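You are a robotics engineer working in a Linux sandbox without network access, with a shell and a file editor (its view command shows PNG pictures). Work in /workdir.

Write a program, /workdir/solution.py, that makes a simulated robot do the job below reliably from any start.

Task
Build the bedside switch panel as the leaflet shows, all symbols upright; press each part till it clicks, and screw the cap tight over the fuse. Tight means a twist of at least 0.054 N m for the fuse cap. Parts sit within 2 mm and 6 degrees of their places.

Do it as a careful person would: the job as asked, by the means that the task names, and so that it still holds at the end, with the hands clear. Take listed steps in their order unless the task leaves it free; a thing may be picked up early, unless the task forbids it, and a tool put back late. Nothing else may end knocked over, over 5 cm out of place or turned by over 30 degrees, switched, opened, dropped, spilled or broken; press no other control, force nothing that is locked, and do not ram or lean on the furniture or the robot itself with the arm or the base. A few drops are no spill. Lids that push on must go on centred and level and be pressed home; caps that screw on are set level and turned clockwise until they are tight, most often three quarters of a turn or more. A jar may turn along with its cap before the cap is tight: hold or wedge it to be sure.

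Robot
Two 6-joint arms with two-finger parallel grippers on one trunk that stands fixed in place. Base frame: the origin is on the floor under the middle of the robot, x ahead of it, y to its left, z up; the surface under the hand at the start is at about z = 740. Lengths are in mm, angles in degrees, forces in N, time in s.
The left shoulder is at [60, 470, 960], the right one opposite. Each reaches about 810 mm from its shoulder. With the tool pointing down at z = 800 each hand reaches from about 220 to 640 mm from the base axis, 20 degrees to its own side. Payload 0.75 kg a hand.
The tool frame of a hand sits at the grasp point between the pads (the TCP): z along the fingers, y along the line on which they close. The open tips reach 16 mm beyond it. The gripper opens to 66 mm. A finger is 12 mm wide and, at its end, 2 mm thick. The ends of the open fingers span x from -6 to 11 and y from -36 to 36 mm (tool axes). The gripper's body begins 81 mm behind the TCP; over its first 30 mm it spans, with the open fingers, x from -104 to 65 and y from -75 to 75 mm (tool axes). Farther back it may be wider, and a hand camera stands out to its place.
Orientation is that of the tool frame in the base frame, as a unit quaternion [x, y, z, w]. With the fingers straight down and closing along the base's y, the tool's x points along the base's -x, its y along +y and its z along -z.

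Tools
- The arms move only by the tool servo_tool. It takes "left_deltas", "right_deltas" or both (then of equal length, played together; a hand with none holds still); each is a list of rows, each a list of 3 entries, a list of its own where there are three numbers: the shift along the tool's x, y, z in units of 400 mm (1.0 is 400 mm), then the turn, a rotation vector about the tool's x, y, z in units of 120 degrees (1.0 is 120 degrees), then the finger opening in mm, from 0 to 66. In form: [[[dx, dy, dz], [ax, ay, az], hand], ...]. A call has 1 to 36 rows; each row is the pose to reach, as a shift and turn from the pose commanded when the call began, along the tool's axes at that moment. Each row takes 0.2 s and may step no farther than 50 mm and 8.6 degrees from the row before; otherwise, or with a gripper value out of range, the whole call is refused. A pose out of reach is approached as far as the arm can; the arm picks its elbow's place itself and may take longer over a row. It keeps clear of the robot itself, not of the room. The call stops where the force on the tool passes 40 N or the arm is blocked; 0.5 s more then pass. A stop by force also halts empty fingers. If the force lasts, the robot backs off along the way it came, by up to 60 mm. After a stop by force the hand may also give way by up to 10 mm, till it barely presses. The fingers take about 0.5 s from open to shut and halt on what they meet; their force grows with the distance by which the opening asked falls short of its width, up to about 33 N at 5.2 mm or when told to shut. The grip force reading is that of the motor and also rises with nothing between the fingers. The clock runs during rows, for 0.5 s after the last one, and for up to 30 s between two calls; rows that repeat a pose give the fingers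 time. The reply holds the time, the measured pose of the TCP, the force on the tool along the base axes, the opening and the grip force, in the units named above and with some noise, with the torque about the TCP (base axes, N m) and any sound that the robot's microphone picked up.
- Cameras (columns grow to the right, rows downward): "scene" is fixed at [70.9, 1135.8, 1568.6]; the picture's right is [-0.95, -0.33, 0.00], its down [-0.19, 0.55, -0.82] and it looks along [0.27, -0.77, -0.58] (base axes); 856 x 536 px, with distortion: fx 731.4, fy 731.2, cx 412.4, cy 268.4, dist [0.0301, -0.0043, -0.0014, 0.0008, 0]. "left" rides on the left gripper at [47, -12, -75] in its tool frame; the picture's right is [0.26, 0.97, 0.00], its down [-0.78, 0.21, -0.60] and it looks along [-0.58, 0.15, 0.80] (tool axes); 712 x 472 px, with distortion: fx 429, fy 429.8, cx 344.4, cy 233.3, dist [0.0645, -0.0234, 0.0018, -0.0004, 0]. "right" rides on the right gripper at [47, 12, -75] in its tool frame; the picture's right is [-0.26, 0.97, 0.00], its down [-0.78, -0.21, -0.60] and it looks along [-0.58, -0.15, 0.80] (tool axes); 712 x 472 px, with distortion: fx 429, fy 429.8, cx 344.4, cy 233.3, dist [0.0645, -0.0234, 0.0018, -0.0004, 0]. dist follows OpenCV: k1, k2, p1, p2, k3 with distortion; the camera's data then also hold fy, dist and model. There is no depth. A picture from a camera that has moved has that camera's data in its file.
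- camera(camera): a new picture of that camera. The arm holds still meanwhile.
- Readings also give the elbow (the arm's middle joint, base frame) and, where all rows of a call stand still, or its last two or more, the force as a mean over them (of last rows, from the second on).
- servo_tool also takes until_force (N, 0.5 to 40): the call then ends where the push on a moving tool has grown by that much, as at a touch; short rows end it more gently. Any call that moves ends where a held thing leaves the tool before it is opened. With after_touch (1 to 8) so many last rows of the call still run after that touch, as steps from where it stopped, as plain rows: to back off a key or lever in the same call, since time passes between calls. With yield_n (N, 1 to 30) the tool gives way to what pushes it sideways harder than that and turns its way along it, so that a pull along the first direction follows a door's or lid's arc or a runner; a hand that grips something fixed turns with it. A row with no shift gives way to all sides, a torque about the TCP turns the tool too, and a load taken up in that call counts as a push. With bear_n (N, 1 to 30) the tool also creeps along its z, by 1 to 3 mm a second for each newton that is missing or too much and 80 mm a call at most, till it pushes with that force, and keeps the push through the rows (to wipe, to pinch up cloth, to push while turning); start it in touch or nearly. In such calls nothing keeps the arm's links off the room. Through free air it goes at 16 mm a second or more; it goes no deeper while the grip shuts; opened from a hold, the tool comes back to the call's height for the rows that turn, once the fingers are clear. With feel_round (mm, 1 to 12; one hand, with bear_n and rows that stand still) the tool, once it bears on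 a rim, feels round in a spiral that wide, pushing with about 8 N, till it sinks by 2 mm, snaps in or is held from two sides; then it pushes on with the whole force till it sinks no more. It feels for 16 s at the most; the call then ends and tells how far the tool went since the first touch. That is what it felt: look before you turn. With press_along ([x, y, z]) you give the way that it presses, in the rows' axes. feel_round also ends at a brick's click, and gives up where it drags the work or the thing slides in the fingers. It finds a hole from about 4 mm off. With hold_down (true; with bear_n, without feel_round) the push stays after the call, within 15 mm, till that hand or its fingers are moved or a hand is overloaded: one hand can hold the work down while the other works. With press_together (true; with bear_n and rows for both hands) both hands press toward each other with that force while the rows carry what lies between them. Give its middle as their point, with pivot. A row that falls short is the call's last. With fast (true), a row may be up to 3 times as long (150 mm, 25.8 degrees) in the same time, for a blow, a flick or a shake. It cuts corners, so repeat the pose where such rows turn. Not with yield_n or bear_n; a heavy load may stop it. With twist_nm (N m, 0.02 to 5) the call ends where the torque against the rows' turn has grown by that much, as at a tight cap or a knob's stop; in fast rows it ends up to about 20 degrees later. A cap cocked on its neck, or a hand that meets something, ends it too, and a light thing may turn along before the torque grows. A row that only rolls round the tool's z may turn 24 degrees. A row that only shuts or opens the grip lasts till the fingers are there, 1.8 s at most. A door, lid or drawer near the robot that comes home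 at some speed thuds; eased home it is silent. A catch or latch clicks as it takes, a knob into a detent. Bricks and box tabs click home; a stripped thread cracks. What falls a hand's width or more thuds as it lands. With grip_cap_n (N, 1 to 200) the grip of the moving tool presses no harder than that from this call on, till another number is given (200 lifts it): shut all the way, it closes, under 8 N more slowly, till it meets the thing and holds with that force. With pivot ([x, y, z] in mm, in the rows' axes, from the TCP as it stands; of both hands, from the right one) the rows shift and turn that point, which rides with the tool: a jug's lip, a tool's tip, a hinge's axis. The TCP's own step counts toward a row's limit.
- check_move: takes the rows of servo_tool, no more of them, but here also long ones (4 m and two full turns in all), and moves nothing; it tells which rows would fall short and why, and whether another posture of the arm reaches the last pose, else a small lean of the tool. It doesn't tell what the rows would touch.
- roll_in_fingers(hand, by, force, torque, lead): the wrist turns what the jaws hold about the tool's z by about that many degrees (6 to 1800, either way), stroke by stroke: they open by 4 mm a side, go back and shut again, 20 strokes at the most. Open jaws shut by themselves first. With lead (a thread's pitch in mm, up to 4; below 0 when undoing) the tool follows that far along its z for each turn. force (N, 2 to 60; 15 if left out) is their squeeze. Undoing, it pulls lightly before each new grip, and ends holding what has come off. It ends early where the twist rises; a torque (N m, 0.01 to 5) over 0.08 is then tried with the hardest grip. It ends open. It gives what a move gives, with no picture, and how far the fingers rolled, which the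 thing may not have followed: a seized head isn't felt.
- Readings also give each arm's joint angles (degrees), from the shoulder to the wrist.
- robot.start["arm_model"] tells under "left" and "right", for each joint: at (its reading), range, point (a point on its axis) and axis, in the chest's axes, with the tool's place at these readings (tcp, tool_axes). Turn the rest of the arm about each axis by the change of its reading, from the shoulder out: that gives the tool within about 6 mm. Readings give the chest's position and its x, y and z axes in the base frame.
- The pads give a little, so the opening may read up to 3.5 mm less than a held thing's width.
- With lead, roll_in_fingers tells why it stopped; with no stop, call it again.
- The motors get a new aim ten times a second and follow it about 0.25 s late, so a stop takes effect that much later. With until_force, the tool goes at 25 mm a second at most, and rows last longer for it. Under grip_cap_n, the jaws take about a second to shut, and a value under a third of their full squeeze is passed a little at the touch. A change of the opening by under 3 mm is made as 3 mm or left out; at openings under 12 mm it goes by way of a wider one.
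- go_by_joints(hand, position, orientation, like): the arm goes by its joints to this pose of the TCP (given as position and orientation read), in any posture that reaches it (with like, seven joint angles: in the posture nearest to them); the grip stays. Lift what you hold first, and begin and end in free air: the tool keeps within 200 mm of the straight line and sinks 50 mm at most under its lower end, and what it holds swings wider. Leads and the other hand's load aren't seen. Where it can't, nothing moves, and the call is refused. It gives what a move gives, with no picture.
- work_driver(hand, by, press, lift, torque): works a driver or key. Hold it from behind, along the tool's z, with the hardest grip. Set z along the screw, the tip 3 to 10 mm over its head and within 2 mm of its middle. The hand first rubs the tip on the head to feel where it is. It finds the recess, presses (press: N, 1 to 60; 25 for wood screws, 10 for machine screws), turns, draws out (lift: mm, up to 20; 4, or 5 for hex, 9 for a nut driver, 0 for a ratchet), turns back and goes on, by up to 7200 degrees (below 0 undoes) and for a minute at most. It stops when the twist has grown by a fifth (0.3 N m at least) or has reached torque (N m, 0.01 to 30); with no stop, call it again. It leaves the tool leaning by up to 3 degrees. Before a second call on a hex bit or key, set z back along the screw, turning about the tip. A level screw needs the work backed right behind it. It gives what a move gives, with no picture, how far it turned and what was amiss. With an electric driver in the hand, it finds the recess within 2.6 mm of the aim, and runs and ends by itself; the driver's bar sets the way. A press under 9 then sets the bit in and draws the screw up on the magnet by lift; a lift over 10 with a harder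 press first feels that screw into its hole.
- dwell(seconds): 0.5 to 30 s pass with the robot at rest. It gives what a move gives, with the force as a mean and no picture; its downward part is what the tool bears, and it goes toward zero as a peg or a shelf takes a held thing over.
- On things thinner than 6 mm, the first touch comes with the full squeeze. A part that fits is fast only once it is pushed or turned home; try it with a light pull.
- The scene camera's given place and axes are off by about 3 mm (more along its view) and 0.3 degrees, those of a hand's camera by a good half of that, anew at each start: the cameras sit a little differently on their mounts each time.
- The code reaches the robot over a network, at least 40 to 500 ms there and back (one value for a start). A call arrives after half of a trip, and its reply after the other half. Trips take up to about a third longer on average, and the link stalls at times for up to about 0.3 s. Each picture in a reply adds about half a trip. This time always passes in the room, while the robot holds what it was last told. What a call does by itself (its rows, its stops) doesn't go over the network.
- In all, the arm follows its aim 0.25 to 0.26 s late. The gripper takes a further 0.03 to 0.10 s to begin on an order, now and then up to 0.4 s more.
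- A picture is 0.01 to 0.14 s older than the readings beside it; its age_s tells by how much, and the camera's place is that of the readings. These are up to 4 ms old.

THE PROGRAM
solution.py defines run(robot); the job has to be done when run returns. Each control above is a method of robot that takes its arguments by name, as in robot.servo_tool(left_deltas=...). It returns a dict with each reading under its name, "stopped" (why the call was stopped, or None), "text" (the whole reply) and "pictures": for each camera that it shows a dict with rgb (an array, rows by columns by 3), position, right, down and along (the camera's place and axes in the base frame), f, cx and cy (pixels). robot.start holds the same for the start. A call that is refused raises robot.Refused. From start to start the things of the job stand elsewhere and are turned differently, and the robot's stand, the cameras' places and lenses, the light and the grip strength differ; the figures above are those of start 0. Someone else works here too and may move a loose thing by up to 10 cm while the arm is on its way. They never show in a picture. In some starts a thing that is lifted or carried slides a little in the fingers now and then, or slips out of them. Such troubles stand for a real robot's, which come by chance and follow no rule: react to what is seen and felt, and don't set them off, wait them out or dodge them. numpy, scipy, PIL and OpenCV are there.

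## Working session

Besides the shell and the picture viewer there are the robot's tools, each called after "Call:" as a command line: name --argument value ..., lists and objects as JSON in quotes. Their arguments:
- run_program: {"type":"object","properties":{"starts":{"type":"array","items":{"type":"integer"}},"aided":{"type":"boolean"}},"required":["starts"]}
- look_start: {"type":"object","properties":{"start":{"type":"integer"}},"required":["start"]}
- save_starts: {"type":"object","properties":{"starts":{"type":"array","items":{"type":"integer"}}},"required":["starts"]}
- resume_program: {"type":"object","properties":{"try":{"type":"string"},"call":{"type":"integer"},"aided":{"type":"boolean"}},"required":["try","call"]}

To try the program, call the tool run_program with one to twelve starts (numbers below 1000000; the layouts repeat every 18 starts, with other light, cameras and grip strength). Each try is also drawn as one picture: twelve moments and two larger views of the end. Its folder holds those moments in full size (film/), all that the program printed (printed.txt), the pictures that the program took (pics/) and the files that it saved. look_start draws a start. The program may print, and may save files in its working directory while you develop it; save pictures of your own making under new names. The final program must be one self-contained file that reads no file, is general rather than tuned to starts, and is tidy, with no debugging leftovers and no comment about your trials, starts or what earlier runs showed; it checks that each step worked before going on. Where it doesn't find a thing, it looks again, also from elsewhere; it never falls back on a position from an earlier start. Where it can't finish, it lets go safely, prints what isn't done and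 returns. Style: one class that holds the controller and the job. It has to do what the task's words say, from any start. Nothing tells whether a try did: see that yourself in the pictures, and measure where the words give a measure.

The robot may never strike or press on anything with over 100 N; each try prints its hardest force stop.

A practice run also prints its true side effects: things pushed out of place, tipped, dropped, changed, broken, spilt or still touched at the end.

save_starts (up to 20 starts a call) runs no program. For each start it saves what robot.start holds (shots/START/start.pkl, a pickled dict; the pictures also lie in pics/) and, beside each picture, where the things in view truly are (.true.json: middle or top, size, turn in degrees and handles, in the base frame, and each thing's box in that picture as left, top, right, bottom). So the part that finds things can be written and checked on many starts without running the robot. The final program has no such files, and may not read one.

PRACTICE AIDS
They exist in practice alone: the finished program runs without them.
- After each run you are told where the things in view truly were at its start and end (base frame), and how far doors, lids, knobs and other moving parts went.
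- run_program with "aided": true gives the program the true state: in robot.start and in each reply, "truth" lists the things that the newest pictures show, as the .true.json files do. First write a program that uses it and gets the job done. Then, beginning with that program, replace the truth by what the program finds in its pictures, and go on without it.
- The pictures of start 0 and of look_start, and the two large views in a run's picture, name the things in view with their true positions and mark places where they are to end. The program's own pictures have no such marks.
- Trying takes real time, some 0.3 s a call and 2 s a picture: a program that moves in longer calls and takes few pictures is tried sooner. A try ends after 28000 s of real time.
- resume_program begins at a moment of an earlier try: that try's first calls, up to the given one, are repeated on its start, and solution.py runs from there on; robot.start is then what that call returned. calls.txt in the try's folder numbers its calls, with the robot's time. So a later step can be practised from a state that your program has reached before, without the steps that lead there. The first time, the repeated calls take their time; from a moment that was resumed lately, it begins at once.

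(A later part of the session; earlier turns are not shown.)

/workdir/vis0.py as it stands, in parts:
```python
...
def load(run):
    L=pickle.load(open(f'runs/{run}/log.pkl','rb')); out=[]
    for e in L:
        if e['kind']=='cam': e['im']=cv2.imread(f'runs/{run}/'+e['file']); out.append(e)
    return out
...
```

```bash
cd /workdir && cat fit0.py vis0.py truth.py mont.py dev.py
```

```text
from vis0 import *
from scipy.spatial import ConvexHull
Z=np.array([0,0,1.])
def rrect(w,h,r=0,cx=0,cy=0):
    if r==0: return np.array([[-1,-1],[1,-1],[1,1],[-1,1]])*[w/2,h/2]+[cx,cy]
    o=[]
    for k,(sx,sy) in enumerate([(-1,-1),(1,-1),(1,1),(-1,1)]):
        for a in np.radians(180+90*k+np.array([0,45,90])): o.append([cx+sx*(w/2-r)+r*np.cos(a),cy+sy*(h/2-r)+r*np.sin(a)])
    return np.array(o)
class Shape:
    def __init__(s): s.seg=[]; s.blocks=[]
    def edge(s,a,b,n1,n2,conc=False,tag=''): s.seg.append((np.array(a,float),np.array(b,float),np.array(n1,float),np.array(n2,float),conc,tag))
    def ring(s,o,z,up,hole=False,conc=False,tag='',minlen=6):
        for a,b in zip(o,np.roll(o,-1,0)):
            t=b-a; L=np.linalg.norm(t); n=np.array([t[1],-t[0],0])/L*(-1 if hole else 1)
            if L>minlen: s.edge([*a,z],[*b,z],Z*up,n,conc,tag)
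    def block(s,lo,hi): s.blocks.append((lo,hi))
    def done(s,counts=None,step=6):
        s.counts=counts or [max(1,int(np.linalg.norm(b-a)/step)) for a,b,*_ in s.seg]
        P,Tn,N1,N2,Cc,Id=[],[],[],[],[],[]
        for k,((a,b,n1,n2,c,tag),n) in enumerate(zip(s.seg,s.counts)):
            for t in (np.arange(n)+.5)/n: P.append(a+(b-a)*t);Tn.append((b-a)/np.linalg.norm(b-a));N1.append(n1);N2.append(n2);Cc.append(c);Id.append(k)
        s.P,s.Tn,s.N1,s.N2,s.Cc,s.Id=map(np.array,(P,Tn,N1,N2,Cc,Id)); s.B=np.array(s.blocks,float); return s
    def visible(s,eye):
        v=eye-s.P; v/=np.linalg.norm(v,axis=1)[:,None]; a,b=(v*s.N1).sum(1),(v*s.N2).sum(1)
        m=np.where(s.Cc,(a>.05)&(b>.05),(a>.05)|(b>.05))
        lo=(s.B[None,:,0]+.15-s.P[:,None])/v[:,None]; hi=(s.B[None,:,1]-.15-s.P[:,None])/v[:,None]
        t0=np.minimum(lo,hi).max(2); t1=np.maximum(lo,hi).min(2)
        return m&~((t1>np.maximum(t0,.3))).any(1)
FING=np.array([[-7,0,20],[10,0,20],[-7,4,20],[10,4,20],[-20,0,-55],[26,0,-42],[-20,22,-55],[26,22,-40]],float)
def fmask(p,h,g):
    from dev import CAM
    m=np.ones((472,712),np.uint8)
    for sg in (-1,1):
        for V in (FING,np.array([[x,y,z] for x,z in((10,-45),(28,-42),(35,-52),(33,-62),(15,-62)) for y in (0,26)],float)):
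            X=(V+[0,g/2-1.5,0])*[1,sg,1]
            Xc=(X-CAM[h][:3,3])@CAM[h][:3,:3]; uv=Xc[:,:2]/Xc[:,2:]*p['f']+[p['cx'],p['cy']]
            cv2.fillConvexPoly(m,cv2.convexHull(uv.astype(np.int32)),0)
    return cv2.erode(m,np.ones((9,9),np.uint8))
def prep(e):
    im=e['im'].astype(np.float32); e['f']=cv2.GaussianBlur(im,(0,0),.6)
    e['mask']=fmask(e['pic'],e['h'],e['r'][e['h']+'_gripper_width']) if e['h']!='scene' else np.ones(im.shape[:2],np.uint8)
    b=cv2.GaussianBlur(np.sqrt(im+10),(0,0),2); e['gx'],e['gy']=cv2.Sobel(b,-1,1,0)/8,cv2.Sobel(b,-1,0,1)/8
def points(e,C,sh,M):
    v=sh.visible((inv(M)@C)[:3,3]); X=sh.P@M[:3,:3].T+M[:3,3]; uv=proj(e['pic'],C,X)
    t=proj(e['pic'],C,X+sh.Tn@M[:3,:3].T*.2)-uv; t/=np.linalg.norm(t,axis=1)[:,None]+1e-9
    H,W=e['mask'].shape
    v&=(uv[:,0]>6)&(uv[:,0]<W-7)&(uv[:,1]>6)&(uv[:,1]<H-7)&(((X-C[:3,3])@C[:3,2])>20)
    i=np.where(v)[0]; i=i[e['mask'][uv[i,1].astype(int),uv[i,0].astype(int)]>0]
    return i,X[i],uv[i],t[i]
def coarse(e,C,objs,R=56,rolls=(-6,-4,-2,0,2,4,6)):
    G=np.array([np.linalg.norm(e['gx']*np.cos(a)+e['gy']*np.sin(a),axis=2) for a in np.arange(12)*np.pi/12]); G=G/(G+.1); G-=G.mean(0)*.8; G*=e['mask']
    G=np.pad(G,((0,0),(R,R),(R,R))); best=(-1e9,)
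    for ro in rolls:
        C1=C@T(rz(ro)); S=0
        for sh,M in objs:
            i,X,uv,t=points(e,C1,sh,M); k=np.round(np.arctan2(t[:,0],-t[:,1])/np.pi*12).astype(int)%12
            for (u,v),kk in zip(uv.astype(int),k): S=S+G[kk,v:v+2*R+1:2,u:u+2*R+1:2]
        j=np.unravel_index(S.argmax(),S.shape)
        if S.max()>best[0]: best=(S.max(),C1,j[1]*2-R,j[0]*2-R)
    _,C1,du,dv=best; f=e['pic']['f']*1.08
    return C1@T(ry(-np.degrees(du/f))@rx(np.degrees(dv/f)))
def measure(e,uv,t,sig):
    R=int(np.ceil(2.5*sig))+2; d=np.arange(-R,R+.1,.5); n=np.c_[-t[:,1],t[:,0]]
    pr=0
    for k in (-2,0,2):
        q=(uv[:,None]+d[None,:,None]*n[:,None]+k*t[:,None]).astype(np.float32); pr=pr+cv2.remap(e['f'],q[...,0],q[...,1],cv2.INTER_LINEAR)/3
    g=np.linalg.norm(pr[:,2:]-pr[:,:-2],axis=2); d=d[1:-1]
    pk=(g[:,1:-1]>=g[:,2:])&(g[:,1:-1]>g[:,:-2]); s=np.where(pk,g[:,1:-1]/(g[:,1:-1]+8)*np.exp(-d[1:-1]**2/2/(1.3*sig)**2),0)
    j=s.argmax(1)+1; r=np.arange(len(j)); a,b,c=g[r,j-1],g[r,j],g[r,j+1]
    off=d[j]+.25*(a-c)/np.minimum(a-2*b+c,-1e-6)
    w=np.where(s.max(1)>0,b**2/(b**2+36),0)
    return n,np.clip(off,-R,R),w
def ex(x): return T(Rot.from_rotvec(x[3:]).as_matrix(),x[:3])
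def refine(e,C,objs,sigs=(6,6,5,4,3,3,2,2,1.5,1,1)):
    for sig in sigs:
        D=[points(e,C,sh,M) for sh,M in objs]; X,uv,t=[np.vstack([d[k] for d in D]) for k in (1,2,3)]
        n,off,w=measure(e,uv,t,sig)
        J=np.array([((proj(e['pic'],C@ex(np.eye(6)[k]*1e-4),X)-uv)*n).sum(1)/1e-4 for k in range(6)]).T
        x=np.zeros(6)
        for it in range(4):
            ww=w/(1+((off-J@x)/(.6*sig))**2)
            x=np.linalg.solve(J.T@(J*ww[:,None])+np.diag([.01]*3+[100]*3)*sig,J.T@(ww*off))
        C=C@ex(x)
    return C,(w*(np.abs(off)<1)).mean(),len(w)
def draw(e,C,objs,s=1):
    im=cv2.resize(e['im'],None,fx=s,fy=s,interpolation=cv2.INTER_CUBIC)
    for sh,M in objs:
        i,X,uv,t=points(e,C,sh,M)
        for u,tt in zip((uv+.5)*s-.5,t): cv2.line(im,tuple(np.round((u-tt*2)*16).astype(int)),tuple(np.round((u+tt*2)*16).astype(int)),(255,0,255),1,cv2.LINE_AA,4)
    return im
def frame(q):
    s=Shape(); top=q['ft']
    s.ring(rrect(198,148,5),top,1,tag='out'); s.ring(rrect(198,148,5),top-q['fth'],-1,tag='outb')
    for sg in (-1,1):
        for k in range(5):
            cx,w=((k-2.5)*q['pitch'],q['ww']) if k<4 else (2*q['pitch'],q['wide'])
            o=rrect(w,q['wl'],0,sg*cx,sg*q['row']); s.ring(o,top,1,True,tag='win'); s.ring(o,top-q['wth'],-1,True,tag='winb')
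            s.block([sg*(cx+w/2) if sg>0 else -(cx+w/2)-2,sg*q['row']-25,top-q['wth']],[sg*(cx+w/2)+2 if sg>0 else -(cx+w/2),sg*q['row']+25,top])
        e=q['row']+q['wl']/2
        s.block([-97,e if sg>0 else -74,top-q['wth']],[97,74 if sg>0 else -e,top]); x=2.5*q['pitch']+q['ww']/2
        s.block([x if sg>0 else -99,-70,top-q['wth']],[99 if sg>0 else -x,70,top])
    e=q['row']-q['wl']/2; s.block([-97,-e,top-q['wth']],[97,e,top])
    return s
def base(q):
    s=Shape()
    s.ring(rrect(q['bw'],q['bh'],5),q['bt'],1,tag='rim'); s.ring(rrect(q['bw']-2*q['wall'],q['bh']-2*q['wall']),q['bt'],1,True,tag='rimi')
    s.ring(rrect(q['bw'],q['bh'],5),q['pt'],1,conc=True,tag='foot'); s.ring(rrect(q['pw'],q['ph'],4,0,q['py']),q['pt']-.6,1,tag='pl'); s.ring(rrect(q['pw'],q['ph'],4,0,q['py']),0,-1,tag='plb')
    s.ring(rrect(q['bw']-2*q['wall'],q['bh']-2*q['wall']),q['fl'],1,True,True,tag='floor')
    w,h,t=q['bw']/2,q['bh']/2,q['wall']
    s.block([-w,-h+2,q['pt']],[-w+t,h-2,q['bt']]);s.block([w-t,-h+2,q['pt']],[w,h-2,q['bt']]);s.block([-w+2,-h,q['pt']],[w-2,-h+t,q['bt']]);s.block([-w+2,h-t,q['pt']],[w-2,h,q['bt']])
    s.block([-q['pw']/2,q['py']-q['ph']/2,0],[q['pw']/2,q['py']+q['ph']/2,q['pt']-.6]); s.block([-10,-h-13,20],[10,-h,42])
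    return s
def cover(q):
    s=Shape(); top=q['ct']
    s.ring(rrect(206,156,7),top,1,tag='out'); s.ring(rrect(206,156,7),0,-1,tag='outb')
    for sg in (-1,1):
        o=rrect(q['cw'],q['cl'],0,0,sg*q['crow']); s.ring(o,top,1,True,tag='win'); s.ring(o,top-q['cth'],-1,True,tag='winb')
        e=q['crow']+q['cl']/2; s.block([-100,e if sg>0 else -78,top-q['cth']],[100,78 if sg>0 else -e,top]); x=q['cw']/2
        s.block([x if sg>0 else -103,-74,top-q['cth']],[103 if sg>0 else -x,74,top])
    e=q['crow']-q['cl']/2; s.block([-97,-e,top-q['cth']],[97,e,top])
    return s
Q=dict(ft=11,fth=6,wth=6,pitch=23,ww=20.5,wide=43.5,wl=41,row=34,bw=198,bh=148,bt=52,wall=4,pt=12,pw=216,ph=172,py=-3,fl=15,ct=10,cw=139,cl=46,crow=34,cth=5)
def bundle(es,fn,q,keys,sigs=(5,5,4,4,3,3,2,2,1.5,1.5,1,1,1),step=6):
    "es: entries with C and M (object pose); camera poses free"
    q=dict(q)
    for sig in sigs:
        sh=fn(q).done(step=step); dP=[(fn({**q,k:q[k]+.01}).done(sh.counts).P-sh.P)/.01 for k in keys]
        rows=[]
        for e in es:
            C,M=e['C'],e['M']; i,X,uv,t=points(e,C,sh,M); n,off,w=measure(e,uv,t,sig)
            J=np.array([((proj(e['pic'],C@ex(np.eye(6)[k]*1e-4),X)-uv)*n).sum(1)/1e-4 for k in range(6)]).T
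            K=np.array([((proj(e['pic'],C,X+d[i]@M[:3,:3].T*.01)-uv)*n).sum(1)/.01 for d in dP]).T
            rows.append([J,K,off,w,np.zeros(6),i])
        y=np.zeros(len(keys))
        for it in range(4):
            A=np.eye(len(keys))*.5;b=np.zeros(len(keys));S=[]
            for J,K,off,w,x,i in rows:
                ww=w/(1+((off-J@x-K@y)/(.7*sig))**2); Hi=np.linalg.inv(J.T@(J*ww[:,None])+np.diag([.01]*3+[100]*3)); JK=J.T@(K*ww[:,None]); Jr=J.T@(ww*off)
                A+=K.T@(K*ww[:,None])-JK.T@Hi@JK; b+=K.T@(ww*off)-JK.T@Hi@Jr; S.append((Hi,JK,Jr))
            y=np.linalg.solve(A,b)
            for r,(Hi,JK,Jr) in zip(rows,S): r[4]=Hi@(Jr-JK@y)
        for k,v in zip(keys,y): q[k]+=v
        for e,r in zip(es,rows): e['C']=e['C']@ex(r[4])
    print({k:round(float(q[k]),2) for k in keys},np.round([(r[3]*(abs(r[2])<1)).mean() for r in rows],2))
    tags=np.array([s[5] for s in sh.seg])[sh.Id]; off=np.hstack([r[2] for r in rows]); tg=np.hstack([tags[r[5]] for r in rows]); w=np.hstack([r[3] for r in rows])
    print({str(t):(round(float(np.median(off[tg==t])),2),round(float(np.median(abs(off[tg==t]))),2),round(float(w[tg==t].mean()),2)) for t in set(tg)})
    return q
def bundle2(groups,fn,q,keys,sigs=(5,5,4,4,3,3,2,2,1.5,1.5,1,1,1),step=2.5,slack=(.25,.05)):
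    "groups: list of [M,[entries]]; object poses free, cameras nearly fixed"
    q=dict(q); nk=len(keys)
    for g in groups:
        if len(g)==2: g.append([np.zeros(6) for e in g[1]])
    for sig in sigs:
        sh=fn(q).done(step=step); dP=[(fn({**q,k:q[k]+.01}).done(sh.counts).P-sh.P)/.01 for k in keys]
        rows=[]; N=nk+6*len(groups)
        for gi,(M,es,xs) in enumerate(groups):
          for e,x0 in zip(es,xs):
            C=e['C']@ex(x0); i,X,uv,t=points(e,C,sh,M)
            if len(i)<5: continue
            n,off,w=measure(e,uv,t,sig)
            J=np.array([((proj(e['pic'],C@ex(np.eye(6)[k]*1e-4),X)-uv)*n).sum(1)/1e-4 for k in range(6)]).T
            K=np.zeros((len(i),N))
            for k,d in enumerate(dP): K[:,k]=((proj(e['pic'],C,X+d[i]@M[:3,:3].T*.01)-uv)*n).sum(1)/.01
            for k in range(6):
                M2=M@ex(np.eye(6)[k]*1e-4); K[:,nk+6*gi+k]=((proj(e['pic'],C,sh.P[i]@M2[:3,:3].T+M2[:3,3])-uv)*n).sum(1)/1e-4
            rows.append([J,K,off,w,np.zeros(6),i,x0])
        y=np.zeros(N); Pc=np.diag([1/slack[0]**2]*3+[1/np.radians(slack[1])**2]*3)*.5*sig**2
        for it in range(4):
            A=np.diag([1.]*nk+[.1,.1,.1,50,50,50]*len(groups))*sig;b=np.zeros(N);S=[]
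            for J,K,off,w,x,i,x0 in rows:
                ww=w/(1+((off-J@x-K@y)/(.7*sig))**2); Hi=np.linalg.inv(J.T@(J*ww[:,None])+Pc); JK=J.T@(K*ww[:,None]); Jr=J.T@(ww*off)-Pc@x0
                A+=K.T@(K*ww[:,None])-JK.T@Hi@JK; b+=K.T@(ww*off)-JK.T@Hi@Jr; S.append((Hi,JK,Jr))
            y=np.linalg.solve(A,b)
            for r,(Hi,JK,Jr) in zip(rows,S): r[4]=Hi@(Jr-JK@y)
        for k,v in zip(keys,y): q[k]+=v
        for r in rows: r[6]+=r[4]
        for gi,g in enumerate(groups): g[0]=g[0]@ex(y[nk+6*gi:nk+6*gi+6])
    print({k:round(float(q[k]),2) for k in keys},np.round([(r[3]*(abs(r[2])<1)).mean() for r in rows],2))
    tags=np.array([s[5] for s in sh.seg])[sh.Id]; off=np.hstack([r[2] for r in rows]); tg=np.hstack([tags[r[5]] for r in rows]); w=np.hstack([r[3] for r in rows])
    print({str(t):(round(float(np.median(abs(off[tg==t]))),2),round(float(w[tg==t].mean()),2)) for t in set(tg)})
    for g in groups: print(np.round(g[0][:3,3],1),np.round(Rot.from_matrix(g[0][:3,:3]).as_euler('ZYX',degrees=True),1))
    return q
def hull_edges(s,V,tag,skipz=None):
    V=np.array(V,float); H=ConvexHull(V)
    for i,f in enumerate(H.simplices):
        for k,j in enumerate(H.neighbors[i]):
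            if j>i and H.equations[i,:3]@H.equations[j,:3]<.97:
                a,b=sorted(np.delete(f,k))
                if np.linalg.norm(V[a]-V[b])>2.9: yield (a,b,H.equations[i,:3],H.equations[j,:3])
def solid(s,V,tag,conc_bottom=False,conc_top=False):
    V=np.array(V,float); E=sorted(hull_edges(s,V,tag),key=lambda e:e[:2])
    for a,b,n1,n2 in E:
        c=False
        if conc_bottom and min(n1[2],n2[2])<-.999: n1,n2=(Z,n2) if n1[2]<-.999 else (n1,Z); c=True
        if conc_top and max(n1[2],n2[2])>.999: n1,n2=(-Z,n2) if n1[2]>.999 else (n1,-Z); c=True
        s.edge(V[a],V[b],n1,n2,c,tag+('c' if c else ''))
def lay(w,l,z): return [[*p,z] for p in rrect(w,l)]
def circ(s,cx,cy,r,z,tag,n=10,up=1,flat=False,conc=False):
    o=np.array([[cx+r*np.cos(a),cy+r*np.sin(a)] for a in np.arange(n)*2*np.pi/n])
    o=(o-[cx,cy])/np.cos(np.pi/n)+[cx,cy]
    if flat:
        for a,b in zip(o,np.roll(o,-1,0)): s.edge([*a,z],[*b,z],Z,Z,False,tag)
    else: s.ring(o,z,up,conc=conc,tag=tag,minlen=0)
def module(q):
    s=Shape(); bw,bl,hw,hl=q['bw'],q['bl'],q['hw'],q['hl']
    solid(s,lay(bw-2*q['c'],bl-2*q['c'],0)+lay(bw,bl,q['ch'])+lay(bw,bl,q['bh']),'body',conc_top=True)
    solid(s,lay(hw,hl,q['bh'])+lay(hw,hl,q['ht']),'head')
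    s.block([-bw/2,-bl/2,q['ch']],[bw/2,bl/2,q['bh']+1]); s.block([-hw/2,-hl/2,q['bh']],[hw/2,hl/2,q['ht']])
    if q['kind']=='switch':
        solid(s,lay(q['rw'],q['rl'],q['ht'])+[[*p,q['ht']+(q['r0'] if p[1]<0 else q['r1'])] for p in rrect(q['rw'],q['rl'])],'rock',True)
        s.block([-q['rw']/2,-q['rl']/2,q['ht']-1],[q['rw']/2,0,q['ht']+(q['r0']+q['r1'])/2]); s.block([-q['rw']/2,0,q['ht']-1],[q['rw']/2,q['rl']/2,q['ht']+q['r1']])
    if q['kind']=='holder':
        circ(s,0,q['ny'],q['nr'],q['ht']+q['nh'],'neck',12); circ(s,0,q['ny'],q['ni'],q['ht']+q['nh'],'bore',12,flat=True); r=q['nr']*.8; s.block([-r,q['ny']-r,q['ht']-1],[r,q['ny']+r,q['ht']+q['nh']])
    if q['kind']=='reg':
        for a,r in zip((190,140,90,40,-10),(.9,1.2,1.5,1.8,2.1)): circ(s,q['dr']*np.cos(np.radians(a)),q['dr']*np.sin(np.radians(a)),r,q['ht'],'dot',6,flat=True)
        circ(s,0,0,q['sr'],q['ht']+q['sh'],'tip',8,flat=True)
    return s
import numpy as np,cv2,pickle
from kin import *
def proj(p,C,X):
    Xc=(X-C[:3,3])@C[:3,:3]; z=np.maximum(Xc[...,2],1e-3); x,y=Xc[...,0]/z,Xc[...,1]/z
    k1,k2,p1,p2,k3=p['dist']; r=np.minimum(x*x+y*y,1.6); f=1+r*(k1+r*k2)
    return np.stack([p['f']*(x*f+2*p1*x*y+p2*(r+2*x*x))+p['cx'],p['fy']*(y*f+p1*(r+2*y*y)+2*p2*x*y)+p['cy']],-1)
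def ray(p,uv):
    K=np.array([[p['f'],0,p['cx']],[0,p['fy'],p['cy']],[0,0,1]])
    xy=cv2.undistortPoints(np.array(uv,float).reshape(-1,1,2),K,np.array(p['dist']))[:,0]
    return np.c_[xy,np.ones(len(xy))]
def ortho(p,C,im,M,xr,yr,s,z=0):
    xs=np.arange(xr[0]*s,xr[1]*s+1)/s; ys=np.arange(yr[1]*s,yr[0]*s-1,-1)/s
    X=np.stack([*np.meshgrid(xs,ys),np.full((len(ys),len(xs)),z)],-1)@M[:3,:3].T+M[:3,3]
    uv=proj(p,C,X).astype(np.float32)
    return cv2.remap(im,uv[...,0],uv[...,1],cv2.INTER_CUBIC)
def load(run):
    L=pickle.load(open(f'runs/{run}/log.pkl','rb')); out=[]
    for e in L:
        if e['kind']=='cam': e['im']=cv2.imread(f'runs/{run}/'+e['file']); out.append(e)
    return out
def grid(o,xr,yr,s,d=10):
    o=o.copy()
    for x in range(int(np.ceil(xr[0]/d))*d,int(xr[1])+1,d):
        u=int(round((x-xr[0])*s)); o[:,u]=o[:,u]*0.6+np.array([0,0,100]); cv2.putText(o,str(x),(u+1,10),0,0.35,(0,255,255))
    for y in range(int(np.ceil(yr[0]/d))*d,int(yr[1])+1,d):
        v=int(round((yr[1]-y)*s)); o[v]=o[v]*0.6+np.array([0,0,100]); cv2.putText(o,str(y),(1,v-1),0,0.35,(0,255,255))
    return o
import json,glob
def truth(i):
    out=[]
    for f in sorted(glob.glob(f'shots/{i}/pics/*.true.json')):
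        for t in json.load(open(f))['things']:
            if not any(o['name']==t['name'] and o['centre']==t['centre'] for o in out): out.append(t)
    return out
if __name__=='__main__':
    names={}
    for i in range(18):
        for t in truth(i): names.setdefault(t['name'],[]).append((i,t))
    for n,l in names.items():
        print(n,set(tuple(t['size']) for i,t in l), set(k for i,t in l for k in t))
        print('   '+' | '.join('%d:%d,%d,%d y%d t%d'%(i,*t['centre'],t['yaw'],t['tilt']) for i,t in l))
import cv2,numpy as np,sys
def mont(ims,cols,w=None,labels=None):
    ims=[cv2.imread(i) if isinstance(i,str) else i for i in ims]
    if w: ims=[cv2.resize(i,(w,int(i.shape[0]*w/i.shape[1])),interpolation=cv2.INTER_AREA if w<i.shape[1] else cv2.INTER_CUBIC) for i in ims]
    H=max(i.shape[0] for i in ims);W=max(i.shape[1] for i in ims)
    rows=(len(ims)+cols-1)//cols
    o=np.zeros((rows*H,cols*W,3),np.uint8)
    for k,i in enumerate(ims):
        if i.ndim==2:i=cv2.cvtColor(i,cv2.COLOR_GRAY2BGR)
        i=i.copy()
        if labels: cv2.putText(i,str(labels[k]),(4,16),0,0.5,(0,255,255),1,cv2.LINE_AA)
        o[k//cols*H:k//cols*H+i.shape[0],k%cols*W:k%cols*W+i.shape[1]]=i
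    return o
if __name__=='__main__':
    out,cols,w=sys.argv[1],int(sys.argv[2]),int(sys.argv[3])
    cv2.imwrite(out,mont(sys.argv[4:],cols,w or None,[a.split('/')[-1][:-4] if a.count('runs') else a for a in sys.argv[4:]]))
import numpy as np,pickle,cv2,time
from kin import *
class Dev:
    def __init__(s,robot):
        s.robot=robot; s.r=robot.start; s.log=[]
        s.cmd={h:pose(s.r,h) for h in SG}; s.g={h:min(66,s.r[h+'_gripper_width']) for h in SG}
        s.truth=s.r.get('truth'); s.n=0
    def rows(s,h,Ms,g):
        I=inv(s.cmd[h]); out=[]
        for M in Ms:
            D=I@M; out.append([[float(x) for x in D[:3,3]/400],[float(x) for x in rv(D[:3,:3])/120],float(g)])
        return out
    def play(s,h,Ms,g=None,tag='',**k):
        g=s.g[h] if g is None else g
        while Ms:
            part,Ms=Ms[:20],Ms[20:]
            r=s.robot.servo_tool(**{h+'_deltas':s.rows(h,part,g)},**k)
            s.cmd[h]=part[-1]; s.g[h]=g; s.r=r
            s.log.append(dict(kind='move',h=h,tag=tag,cmd=part[-1].copy(),r={a:b for a,b in r.items() if a!='pictures'}))
            if r['stopped']: print('STOP',tag,r['stopped']); break
        return r
    def line(s,A,B,step=45,ang=8):
        w=rv(A[:3,:3].T@B[:3,:3]); n=int(max(1,np.ceil(np.linalg.norm(B[:3,3]-A[:3,3])/step),np.ceil(np.linalg.norm(w)/ang)))
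        return [T(A[:3,:3]@Rot.from_rotvec(w*t,degrees=True).as_matrix(),A[:3,3]*(1-t)+B[:3,3]*t) for t in np.arange(1,n+1)/n]
    def move(s,h,M,g=None,step=45,hold=0,**k): return s.play(h,s.line(s.cmd[h],M,step)+[M]*hold,g,**k)
    def jmove(s,h,M,g=None,**k):
        a,b=ik(h,s.cmd[h]),ik(h,M)
        n=1
        while True:
            Ms=[fk(h,a+(b-a)*t) for t in np.arange(n+1)/n]
            if all(np.linalg.norm(A[:3,3]-B[:3,3])<47 and np.linalg.norm(rv(A[:3,:3].T@B[:3,:3]))<8.3 for A,B in zip(Ms,Ms[1:])): break
            n+=1
        return s.play(h,Ms[1:],g,**k)
    def cam(s,c,tag=''):
        r=s.robot.camera(camera=c); p=r['pictures'][c]
        f='im%03d_%s_%s.png'%(s.n,c,tag); s.n+=1
        cv2.imwrite(f,p['rgb'][...,::-1])
        s.log.append(dict(kind='cam',h=c,tag=tag,file=f,pic={a:b for a,b in p.items() if a!='rgb'},r=s.log[-1]['r'] if s.log else None,cr={a:b for a,b in r.items() if a!='pictures'},truth=r.get('truth')))
        return p
    def save(s): pickle.dump(s.log,open('log.pkl','wb'))
def ok(h,M,m=3):
    q=ik(h,M); return q is not None and (q>LO+m).all() and (q<HI-m).all() and q[2]>28
CAM={h:T(np.array([[-.26*SG[h],.97,0],[-.78,-.21*SG[h],-.6],[-.58,-.15*SG[h],.8]]).T,[47,12*SG[h],-75]) for h in SG}
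def lookat(h,p,R,d):
    return T(R,np.array(p)-R@(CAM[h][:3,3]+d*CAM[h][:3,2]))
```

```bash
cd /workdir && python3 mont.py v/a.png 3 600 runs/011_start0/im*.png && python3 truth.py | head -60
```

```text
switch panel base {(216.0, 172.0, 52.0)} {'box', 'centre', 'size', 'foot_top_z', 'yaw', 'tilt', 'name'}
   0:566,102,766 y-100 t0 | 1:579,184,766 y-92 t0 | 2:586,-38,766 y-93 t0 | 3:598,-30,766 y-92 t0 | 4:552,-8,766 y-83 t0 | 5:579,10,766 y-82 t0 | 6:547,-44,766 y-86 t0 | 7:600,-77,766 y-88 t0 | 8:586,119,766 y-14 t0 | 9:601,118,766 y-84 t0 | 10:526,156,766 y-92 t0 | 11:491,46,766 y-179 t0 | 12:572,-90,766 y-93 t0 | 13:589,83,766 y-92 t0 | 14:610,-205,766 y-97 t0 | 15:570,150,766 y-87 t0 | 16:517,56,766 y-84 t0 | 17:519,149,766 y-95 t0
fuse {(5.0, 5.0, 25.0)} {'centre', 'size', 'foot_top_z', 'yaw', 'tilt', 'name'}
   0:440,-208,756 y-90 t0 | 1:436,-114,756 y-91 t0 | 2:405,-319,756 y-83 t0 | 4:360,-325,756 y-91 t0 | 5:432,-276,756 y-94 t0 | 6:370,-336,756 y-104 t0 | 7:418,-411,756 y-72 t0 | 8:410,-194,756 y-95 t0 | 9:432,-238,756 y-92 t0 | 10:352,-134,756 y-86 t0 | 11:390,-258,756 y-90 t0 | 12:424,-394,756 y-97 t0 | 13:494,-227,756 y-95 t0 | 14:449,-564,756 y-115 t0 | 15:409,-204,756 y-93 t0 | 16:390,-258,756 y-90 t0 | 17:380,-177,756 y-99 t0
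grid frame {(198.0, 148.0, 11.0)} {'box', 'centre', 'size', 'foot_top_z', 'yaw', 'tilt', 'name'}
   0:620,347,745 y82 t0 | 1:552,446,745 y72 t0 | 2:580,207,745 y-110 t0 | 3:639,262,745 y-177 t0 | 4:516,228,745 y92 t0 | 5:581,264,745 y-91 t0 | 6:535,213,745 y-132 t0 | 7:566,184,745 y130 t0 | 8:572,361,745 y-166 t0 | 9:613,367,745 y84 t0 | 10:496,383,745 y-88 t0 | 11:593,298,745 y-88 t0 | 12:564,144,745 y-90 t0 | 13:599,414,745 y89 t0 | 14:583,40,745 y-83 t0 | 15:547,384,745 y-166 t0 | 16:527,326,745 y-98 t0 | 17:601,420,745 y-98 t0
light switch {(22.0, 45.0, 35.0)} {'box', 'centre', 'size', 'foot_top_z', 'yaw', 'tilt', 'name'}
   0:448,296,751 y116 t86 | 0:478,-90,751 y-23 t86 | 1:340,308,751 y-19 t86 | 1:341,145,751 y3 t86 | 2:317,277,751 y125 t86 | 2:349,-431,751 y-140 t86 | 3:346,385,751 y-80 t86 | 3:319,-226,751 y-57 t86 | 4:453,381,751 y-86 t86 | 4:375,-160,751 y180 t86 | 5:410,292,751 y20 t86 | 5:372,-187,751 y142 t86 | 6:383,-14,751 y136 t86 | 6:382,-421,751 y-79 t86 | 7:317,103,751 y95 t86 | 7:348,-322,751 y-111 t86 | 8:393,232,751 y-26 t86 | 8:320,13,751 y-166 t86 | 9:436,296,751 y26 t86 | 9:347,8,751 y-107 t86 | 10:380,134,751 y153 t86 | 10:370,-22,757 y-76 t0 | 11:363,410,751 y-63 t86 | 11:292,-164,751 y110 t86 | 12:447,264,751 y-68 t86 | 12:438,-103,751 y-28 t86 | 13:514,246,751 y154 t86 | 13:387,-46,751 y105 t86 | 14:337,29,751 y136 t86 | 14:407,-370,751 y140 t86 | 15:421,200,751 y23 t86 | 15:360,-311,751 y129 t86 | 16:284,313,751 y-33 t86 | 16:384,-186,751 y-147 t86 | 17:283,357,751 y-59 t86 | 17:371,127,751 y-2 t86
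lamp switch {(22.0, 45.0, 35.0)} {'box', 'centre', 'size', 'foot_top_z', 'yaw', 'tilt', 'name'}
   0:363,426,751 y-50 t86 | 1:365,75,751 y-13 t86 | 2:381,259,751 y1 t86 | 3:464,-30,751 y165 t86 | 4:397,65,751 y23 t86 | 5:409,14,751 y99 t86 | 6:322,127,751 y27 t86 | 7:390,104,751 y98 t86 | 8:387,73,751 y-5 t86 | 9:474,376,751 y86 t86 | 10:332,425,751 y168 t86 | 11:349,181,751 y20 t86 | 12:313,-61,751 y132 t86 | 13:374,349,751 y41 t86 | 14:390,-219,751 y6 t86 | 15:367,301,751 y-128 t86 | 16:351,323,751 y-163 t86 | 17:337,192,751 y163 t86
cooling switch {(22.0, 45.0, 35.0)} {'box', 'centre', 'size', 'foot_top_z', 'yaw', 'tilt', 'name'}
   0:443,369,751 y-157 t86 | 1:420,178,751 y-90 t86 | 2:421,80,757 y-112 t0 | 3:343,53,751 y83 t86 | 4:385,354,751 y74 t86 | 5:411,-115,751 y-90 t86 | 6:314,328,751 y-120 t86 | 7:332,31,751 y0 t86 | 8:346,141,751 y-16 t86 | 9:464,-100,751 y-17 t86 | 10:351,211,751 y138 t86 | 11:351,-87,751 y-23 t86 | 12:423,-251,751 y-9 t86 | 13:444,433,751 y-94 t86 | 14:525,193,751 y-68 t86 | 15:354,-98,751 y169 t86 | 16:306,122,751 y-121 t86 | 17:295,107,751 y-9 t86
fan regulator {(45.0, 45.0, 42.0)} {'box', 'centre', 'size', 'foot_top_z', 'yaw', 'tilt', 'name'}
   0:380,-105,761 y-169 t0 | 1:414,-5,761 y136 t0 | 2:351,19,761 y155 t0 | 3:395,-163,761 y38 t0 | 4:286,-204,761 y-154 t0 | 5:334,92,761 y-166 t0 | 6:536,-239,761 y13 t0 | 7:329,-209,761 y126 t0 | 8:371,-306,761 y62 t0 | 9:445,32,761 y-90 t0 | 10:359,42,761 y173 t0 | 11:401,-158,761 y7 t0 | 12:621,-272,761 y66 t0 | 13:325,254,761 y151 t0 | 14:357,-296,761 y-12 t0 | 15:413,17,761 y-123 t0 | 16:353,-110,761 y-167 t0 | 17:343,24,761 y-126 t0
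socket module {(45.0, 45.0, 31.0)} {'box', 'centre', 'size', 'foot_top_z', 'yaw', 'tilt', 'name'}
   0:401,129,755 y-27 t0 | 1:388,539,755 y-173 t0 | 2:416,147,755 y-96 t0 | 3:337,135,755 y-174 t0 | 4:355,229,755 y-84 t0 | 5:433,80,755 y20 t0 | 6:342,215,755 y-120 t0 | 7:323,-36,755 y-92 t0 | 8:410,385,755 y114 t0 | 9:320,404,755 y-20 t0 | 10:507,531,755 y-2 t0 | 11:342,341,755 y-6 t0 | 12:428,163,755 y39 t0 | 13:409,182,755 y-167 t0 | 14:439,194,756 y-153 t0 | 15:345,223,755 y-10 t0 | 16:342,-11,755 y57 t0 | 17:437,311,755 y94 t0
charger module {(22.0, 45.0, 31.0)} {'box', 'centre', 'size', 'foot_top_z', 'yaw', 'tilt', 'name'}
   0:412,-307,751 y31 t86 | 1:377,-260,751 y-30 t86 | 2:433,-1,751 y174 t86 | 3:404,-8,751 y10 t86 | 4:392,-15,751 y68 t86 | 5:339,-20,751 y-113 t86 | 6:417,-191,751 y-22 t86 | 7:437,-164,751 y83 t86 | 8:329,-92,751 y135 t86 | 9:457,116,751 y-97 t86 | 10:339,-216,751 y-159 t86 | 11:421,217,751 y120 t86 | 12:512,-279,751 y-52 t86 | 13:352,-296,751 y170 t86 | 14:433,-5,751 y67 t86 | 15:425,-99,751 y128 t86 | 16:452,-349,751 y180 t86 | 17:314,-271,751 y119 t86
privacy switch {(22.0, 45.0, 35.0)} {'box', 'centre', 'size', 'foot_top_z', 'yaw', 'tilt', 'name'}
   0:437,455,751 y90 t86 | 1:401,409,751 y75 t86 | 2:354,-59,751 y57 t86 | 3:419,321,751 y176 t86 | 4:295,68,751 y107 t86 | 5:405,171,751 y118 t86 | 6:370,62,751 y102 t86 | 7:407,-24,751 y106 t86 | 8:358,463,751 y-149 t86 | 9:401,428,751 y49 t86 | 10:290,509,751 y48 t86 | 11:346,259,751 y-37 t86 | 12:357,252,751 y141 t86 | 13:595,254,751 y59 t86 | 14:445,70,751 y-123 t86 | 15:331,385,751 y-149 t86 | 16:353,387,751 y-101 t86 | 17:331,268,751 y177 t86
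housekeeping switch {(22.0, 45.0, 35.0)} {'box', 'centre', 'size', 'foot_top_z', 'yaw', 'tilt', 'name'}
   0:373,18,751 y93 t86 | 1:446,112,751 y-65 t86 | 2:368,-144,751 y37 t86 | 3:437,66,751 y-8 t86 | 4:367,-85,751 y25 t86 | 5:405,-50,751 y163 t86 | 6:298,7,751 y117 t86 | 7:421,-98,751 y121 t86 | 8:415,140,751 y-158 t86 | 9:422,210,751 y-96 t86 | 10:286,72,751 y96 t86 | 11:418,304,751 y-148 t86 | 12:377,-99,751 y-46 t86 | 13:436,67,751 y140 t86 | 14:308,-422,751 y41 t86 | 15:360,120,751 y26 t86 | 16:284,-85,751 y27 t86 | 17:459,443,751 y56 t86
fuse holder {(22.0, 45.0, 36.0)} {'box', 'centre', 'size', 'foot_top_z', 'yaw', 'tilt', 'name'}
   0:321,174,751 y-169 t86 | 1:321,400,751 y-36 t86 | 2:338,158,751 y-76 t86 | 3:351,226,751 y-65 t86 | 4:292,346,751 y-155 t86 | 5:312,278,751 y17 t86 | 6:343,-90,751 y153 t86 | 7:389,181,751 y-41 t86 | 8:420,-29,751 y-9 t86 | 9:375,-77,751 y171 t86 | 10:278,-53,751 y166 t86 | 11:300,75,751 y119 t86 | 12:370,14,751 y-176 t86 | 13:353,426,751 y-56 t86 | 14:340,132,751 y-75 t86 | 15:328,-32,751 y94 t86 | 16:335,219,751 y74 t86 | 17:367,369,751 y18 t86
fuse cap {(18.0, 18.0, 19.0)} {'box', 'centre', 'size', 'foot_top_z', 'yaw', 'tilt', 'name'}
   0:300,-131,749 y-77 t0 | 1:354,238,749 y88 t0 | 2:584,-492,749 y145 t0 | 3:326,-128,749 y143 t0 | 4:325,-377,748 y178 t88 | 5:437,-345,749 y-166 t0 | 6:331,-206,749 y50 t0 | 7:558,-222,748 y-115 t88 | 8:331,-186,759 y-119 t0 | 9:528,-35,749 y-179 t0 | 10:369,-71,749 y9 t0 | 11:340,7,749 y150 t0 | 12:361,-191,749 y-32 t0 | 13:521,-128,749 y-159 t0 | 14:621,-379,759 y-176 t0 | 15:542,-80,748 y-162 t88 | 16:331,-327,749 y97 t0 | 17:454,-125,749 y-177 t0
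cover plate {(206.0, 156.0, 10.0)} {'box', 'centre', 'size', 'foot_top_z', 'yaw', 'tilt', 'name'}
   0:613,-189,745 y89 t0 | 1:559,-66,745 y-92 t0 | 2:569,-288,745 y-80 t0 | 3:570,-273,745 y82 t0 | 4:536,-247,745 y92 t0 | 5:563,-294,745 y-100 t0 | 6:544,-383,745 y7 t0 | 7:606,-339,745 y-117 t0 | 8:586,-185,745 y-75 t0 | 9:609,-174,745 y-76 t0 | 10:515,-134,745 y-82 t0 | 11:548,-187,745 y80 t0 | 12:617,-424,745 y164 t0 | 13:640,-182,745 y-106 t0 | 14:614,-454,745 y-95 t0 | 15:587,-120,745 y-72 t0 | 16:514,-198,745 y-90 t0 | 17:579,-92,745 y-95 t0
regulator knob {(24.0, 24.0, 15.0)} {'centre', 'size', 'foot_top_z', 'yaw', 'tilt', 'name'}
   0:486,-315,747 y172 t0 | 1:307,80,747 y173 t0 | 2:435,-167,747 y130 t0 | 3:605,-220,752 y-159 t33 | 4:384,-229,747 y-178 t0 | 5:577,-280,757 y-72 t0 | 6:492,-348,751 y-22 t83 | 7:542,-332,757 y-112 t0 | 8:578,-194,757 y94 t0 | 9:370,-169,747 y106 t0 | 10:608,-135,751 y82 t86 | 11:298,-378,747 y118 t0 | 12:328,-310,747 y-109 t0 | 13:428,-122,747 y52 t0 | 14:471,-342,747 y63 t0 | 15:554,-6,747 y146 t0 | 16:524,-310,751 y3 t83 | 17:334,-155,757 y106 t0
fuse block {(64.0, 112.0, 10.0)} {'centre', 'size', 'foot_top_z', 'yaw', 'tilt', 'name'}
   3:386,-339,745 y-75 t0
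```

View /workdir/v/a.png

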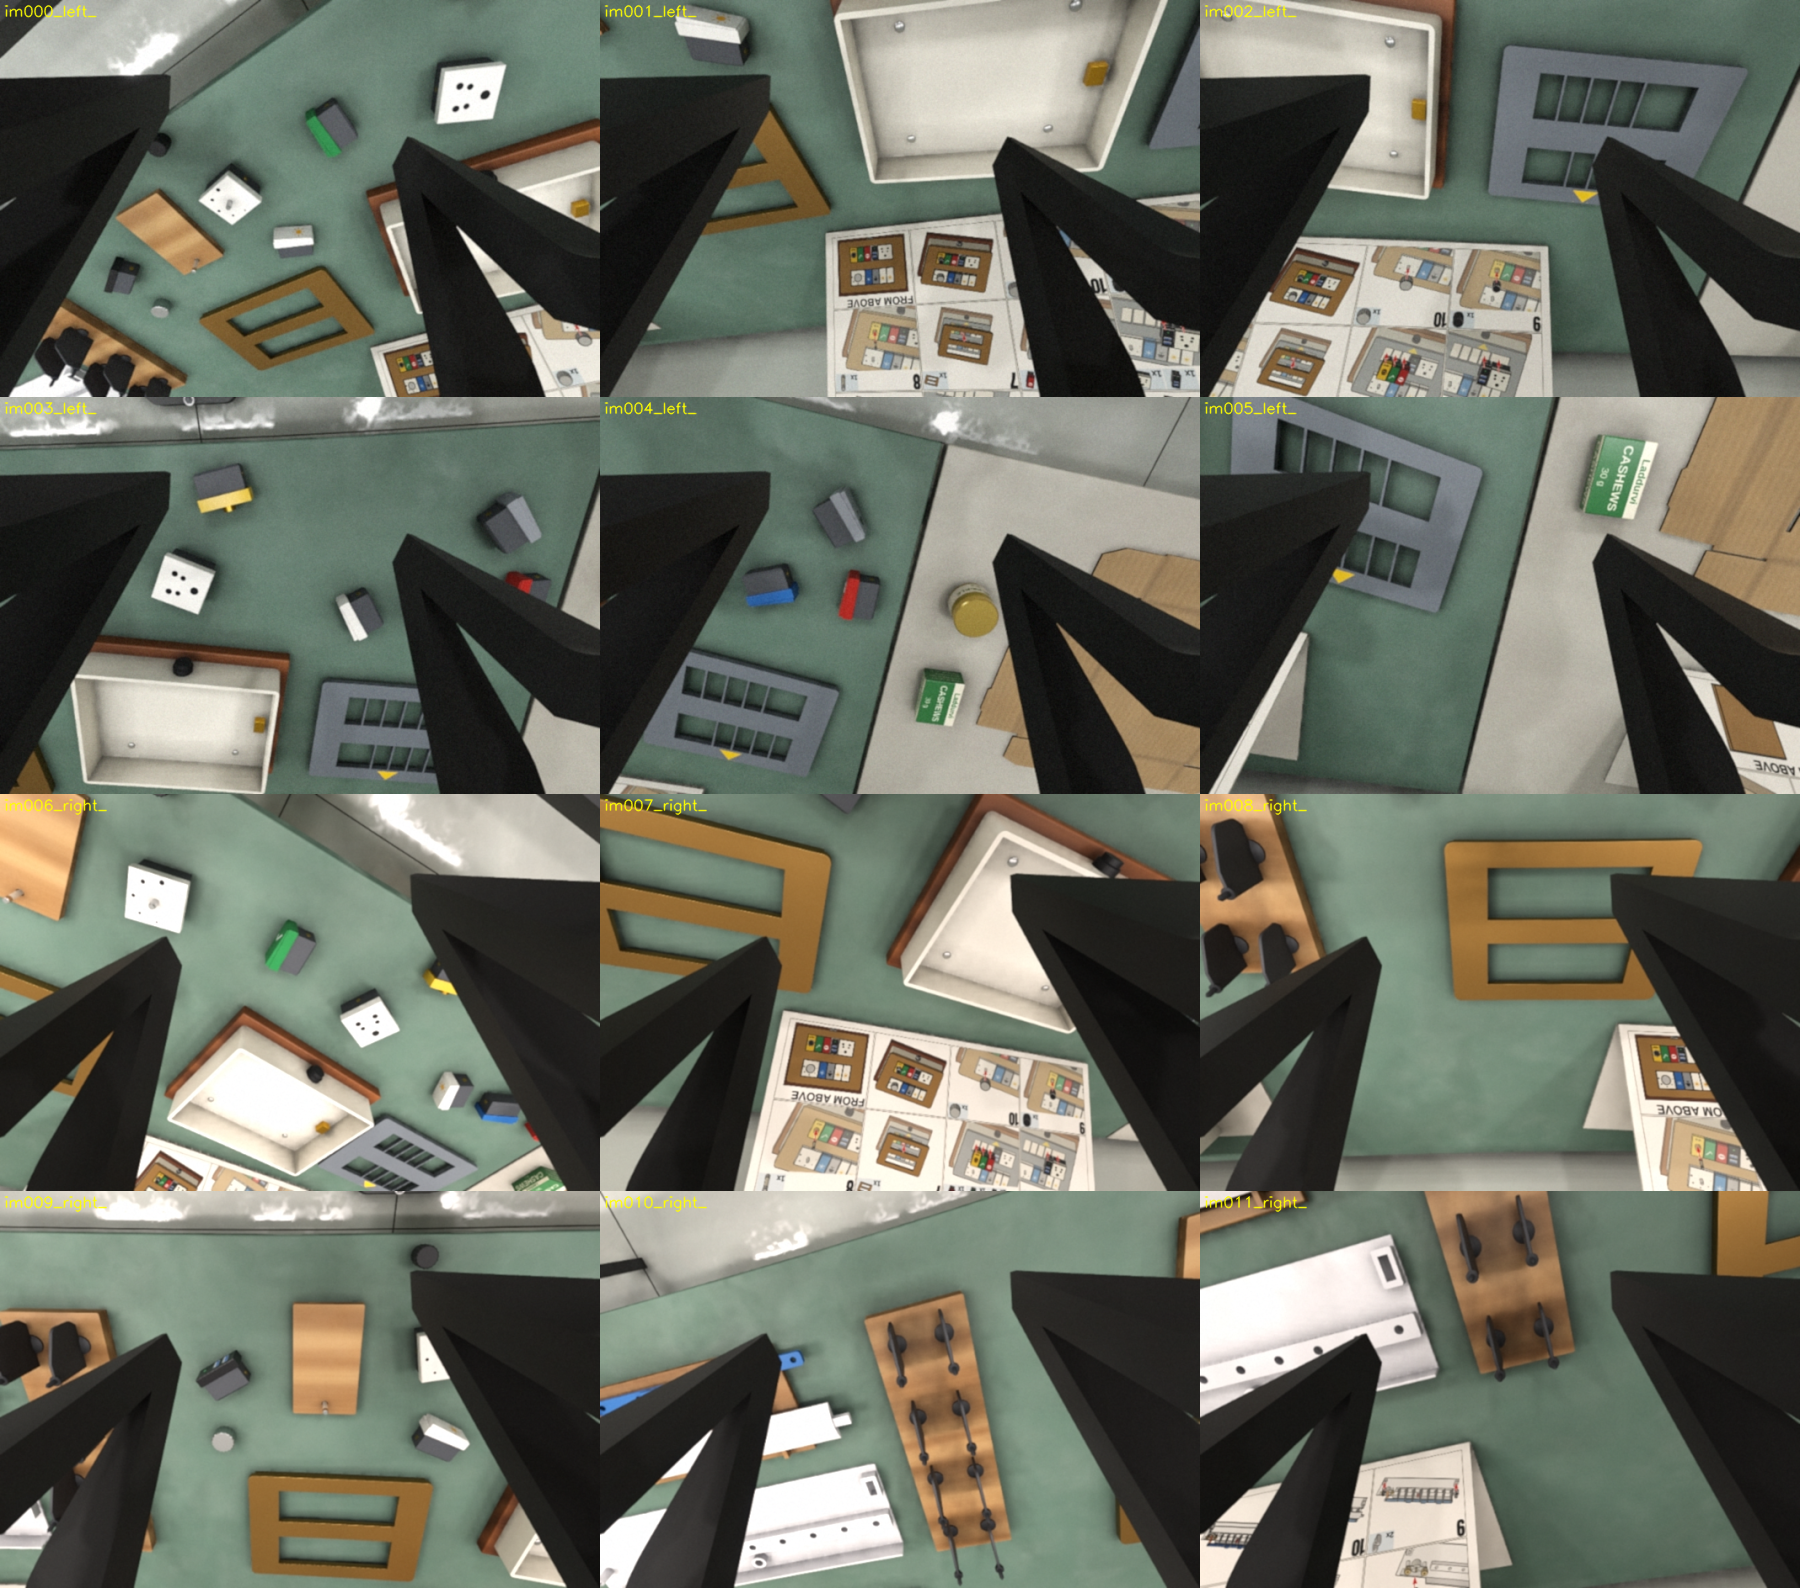

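View /workdir/start0/pics/000_scene.png

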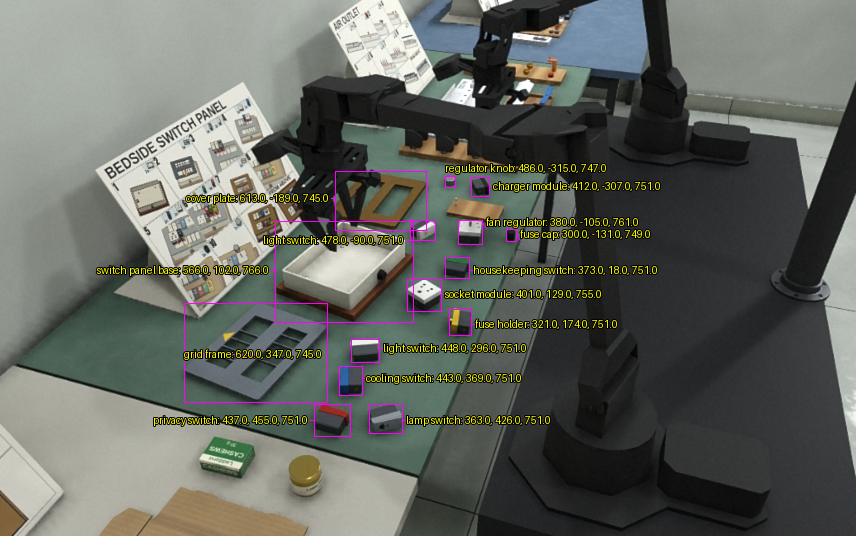

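```bash
cd /workdir && python3 - <<'E'
from vis0 import *
L=load('011_start0'); e=L[0]; print(e['pic']); print(e['r'].keys()); print(e['truth'][:2]); print(e['r']['text'][:900])
s=pickle.load(open('shots/0/start.pkl','rb')); print(s.keys()); print({k:v for k,v in s['pictures']['scene'].items() if k!='rgb'})
E
ls runs/011_start0 runs/011_start0/pics | head -60
```

```text
{'position': array([ 226.3,   66.3, 1059.6]), 'right': array([0.5092, 0.8606, 0.0013]), 'down': array([ 0.6811, -0.4039,  0.6107]), 'along': array([ 0.5262, -0.31  , -0.7919]), 'f': 429.0, 'cx': 344.4, 'cy': 233.3, 'fy': 429.8, 'dist': array([ 0.0645, -0.0234,  0.0018, -0.0004,  0.    ]), 'model': 'radial', 'age_s': 0.025}
dict_keys(['stopped', 'text', 'time_s', 'left_position', 'left_orientation', 'left_contact_force', 'left_wrist_torque', 'left_gripper_width', 'left_grip_force', 'left_joint angles', 'left_elbow', 'right_position', 'right_orientation', 'right_contact_force', 'right_wrist_torque', 'right_gripper_width', 'right_grip_force', 'right_joint angles', 'right_elbow', "left joints allow a turn about the tool's z of", 'chest position', 'chest axes', 'truth'])
[{'name': 'switch panel base', 'centre': [566.0, 102.0, 766.0], 'size': [216.0, 172.0, 52.0], 'yaw': -100.0, 'tilt': 0, 'foot_top_z': [740.0, 792.0]}, {'name': 'fuse', 'centre': [440.0, -208.0, 756.0], 'size': [5.0, 5.0, 25.0], 'yaw': -90.0, 'tilt': 0, 'foot_top_z': [744.0, 769.0]}]
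time_s: 6.7
left_position: [268.8, 40.9, 985.0]
left_orientation: [0.386, 0.923, -0.001, 0.009]
left_contact_force: [-4.0, 7.3, -1.5]
left_wrist_torque: [0.14, 0.11, 0.03]
left_gripper_width: 65.9
left_grip_force: 0.1
left_joint angles: [64.3, 23.8, 0.0, 71.1, -0.6, 84.3, 18.9]
left_elbow: [135.8, 311.8, 1210.1]
right_position: [299.2, -521.0, 1036.0]
right_orientation: [0.002, 1.0, 0.009, 0.008]
right_contact_force: [4.9, -1.8, 2.3]
right_wrist_torque: [-0.02, 0.14, 0.01]
right_gripper_width: 65.9
right_grip_force: 0.0
right_joint angles: [-13.0, -21.9, 0.0, 116.7, 1.2, 84.6, -12.9]
right_elbow: [4.9, -457.1, 1261.1]
left joints allow a turn about the tool's z of: [190.0, -150.0]
chest position: [0.1, -0.1, 959.9]
chest axes: [[1.0, 0.0, 0.0], [0.0, 1.0, 0.0], [0.0, 0.0, 1.0]]
dict_keys(['stopped', 'text', 'time_s', 'left_position', 'left_orientation', 'left_contact_force', 'left_wrist_torque', 'left_gripper_width', 'left_grip_force', 'left_joint angles', 'left_elbow', 'right_position', 'right_orientation', 'right_contact_force', 'right_wrist_torque', 'right_gripper_width', 'right_grip_force', 'right_joint angles', 'right_elbow', 'chest position', 'chest axes', 'pictures', 'arm_model'])
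{'position': array([  70.9, 1135.8, 1568.6]), 'right': array([-0.9455, -0.3256,  0.    ]), 'down': array([-0.1882,  0.5465, -0.8161]), 'along': array([ 0.2657, -0.7716, -0.578 ]), 'f': 731.4, 'cx': 412.4, 'cy': 268.4, 'fy': 731.2, 'dist': array([ 0.0301, -0.0043, -0.0014,  0.0008,  0.    ]), 'model': 'radial', 'age_s': 0.093}
runs/011_start0:
calls.txt
film
film.png
im000_left_.png
im001_left_.png
im002_left_.png
im003_left_.png
im004_left_.png
im005_left_.png
im006_right_.png
im007_right_.png
im008_right_.png
im009_right_.png
im010_right_.png
im011_right_.png
log.pkl
pics
printed.txt
solution.py

runs/011_start0/pics:
000_left.json
000_left.png
000_right.json
000_right.png
000_scene.json
000_scene.png
004_left.json
004_left.png
006_left.json
006_left.png
009_left.json
009_left.png
011_left.json
011_left.png
014_left.json
014_left.png
016_left.json
016_left.png
020_right.json
020_right.png
023_right.json
023_right.png
025_right.json
025_right.png
028_right.json
028_right.png
030_right.json
030_right.png
033_right.json
033_right.png
```

```bash
cd /workdir && python3 mont.py v/a.png 4 450 runs/011_start{1,2,3,4,5,6,7,8}/im00{3,9}*.png
```

```text
(no output)
```

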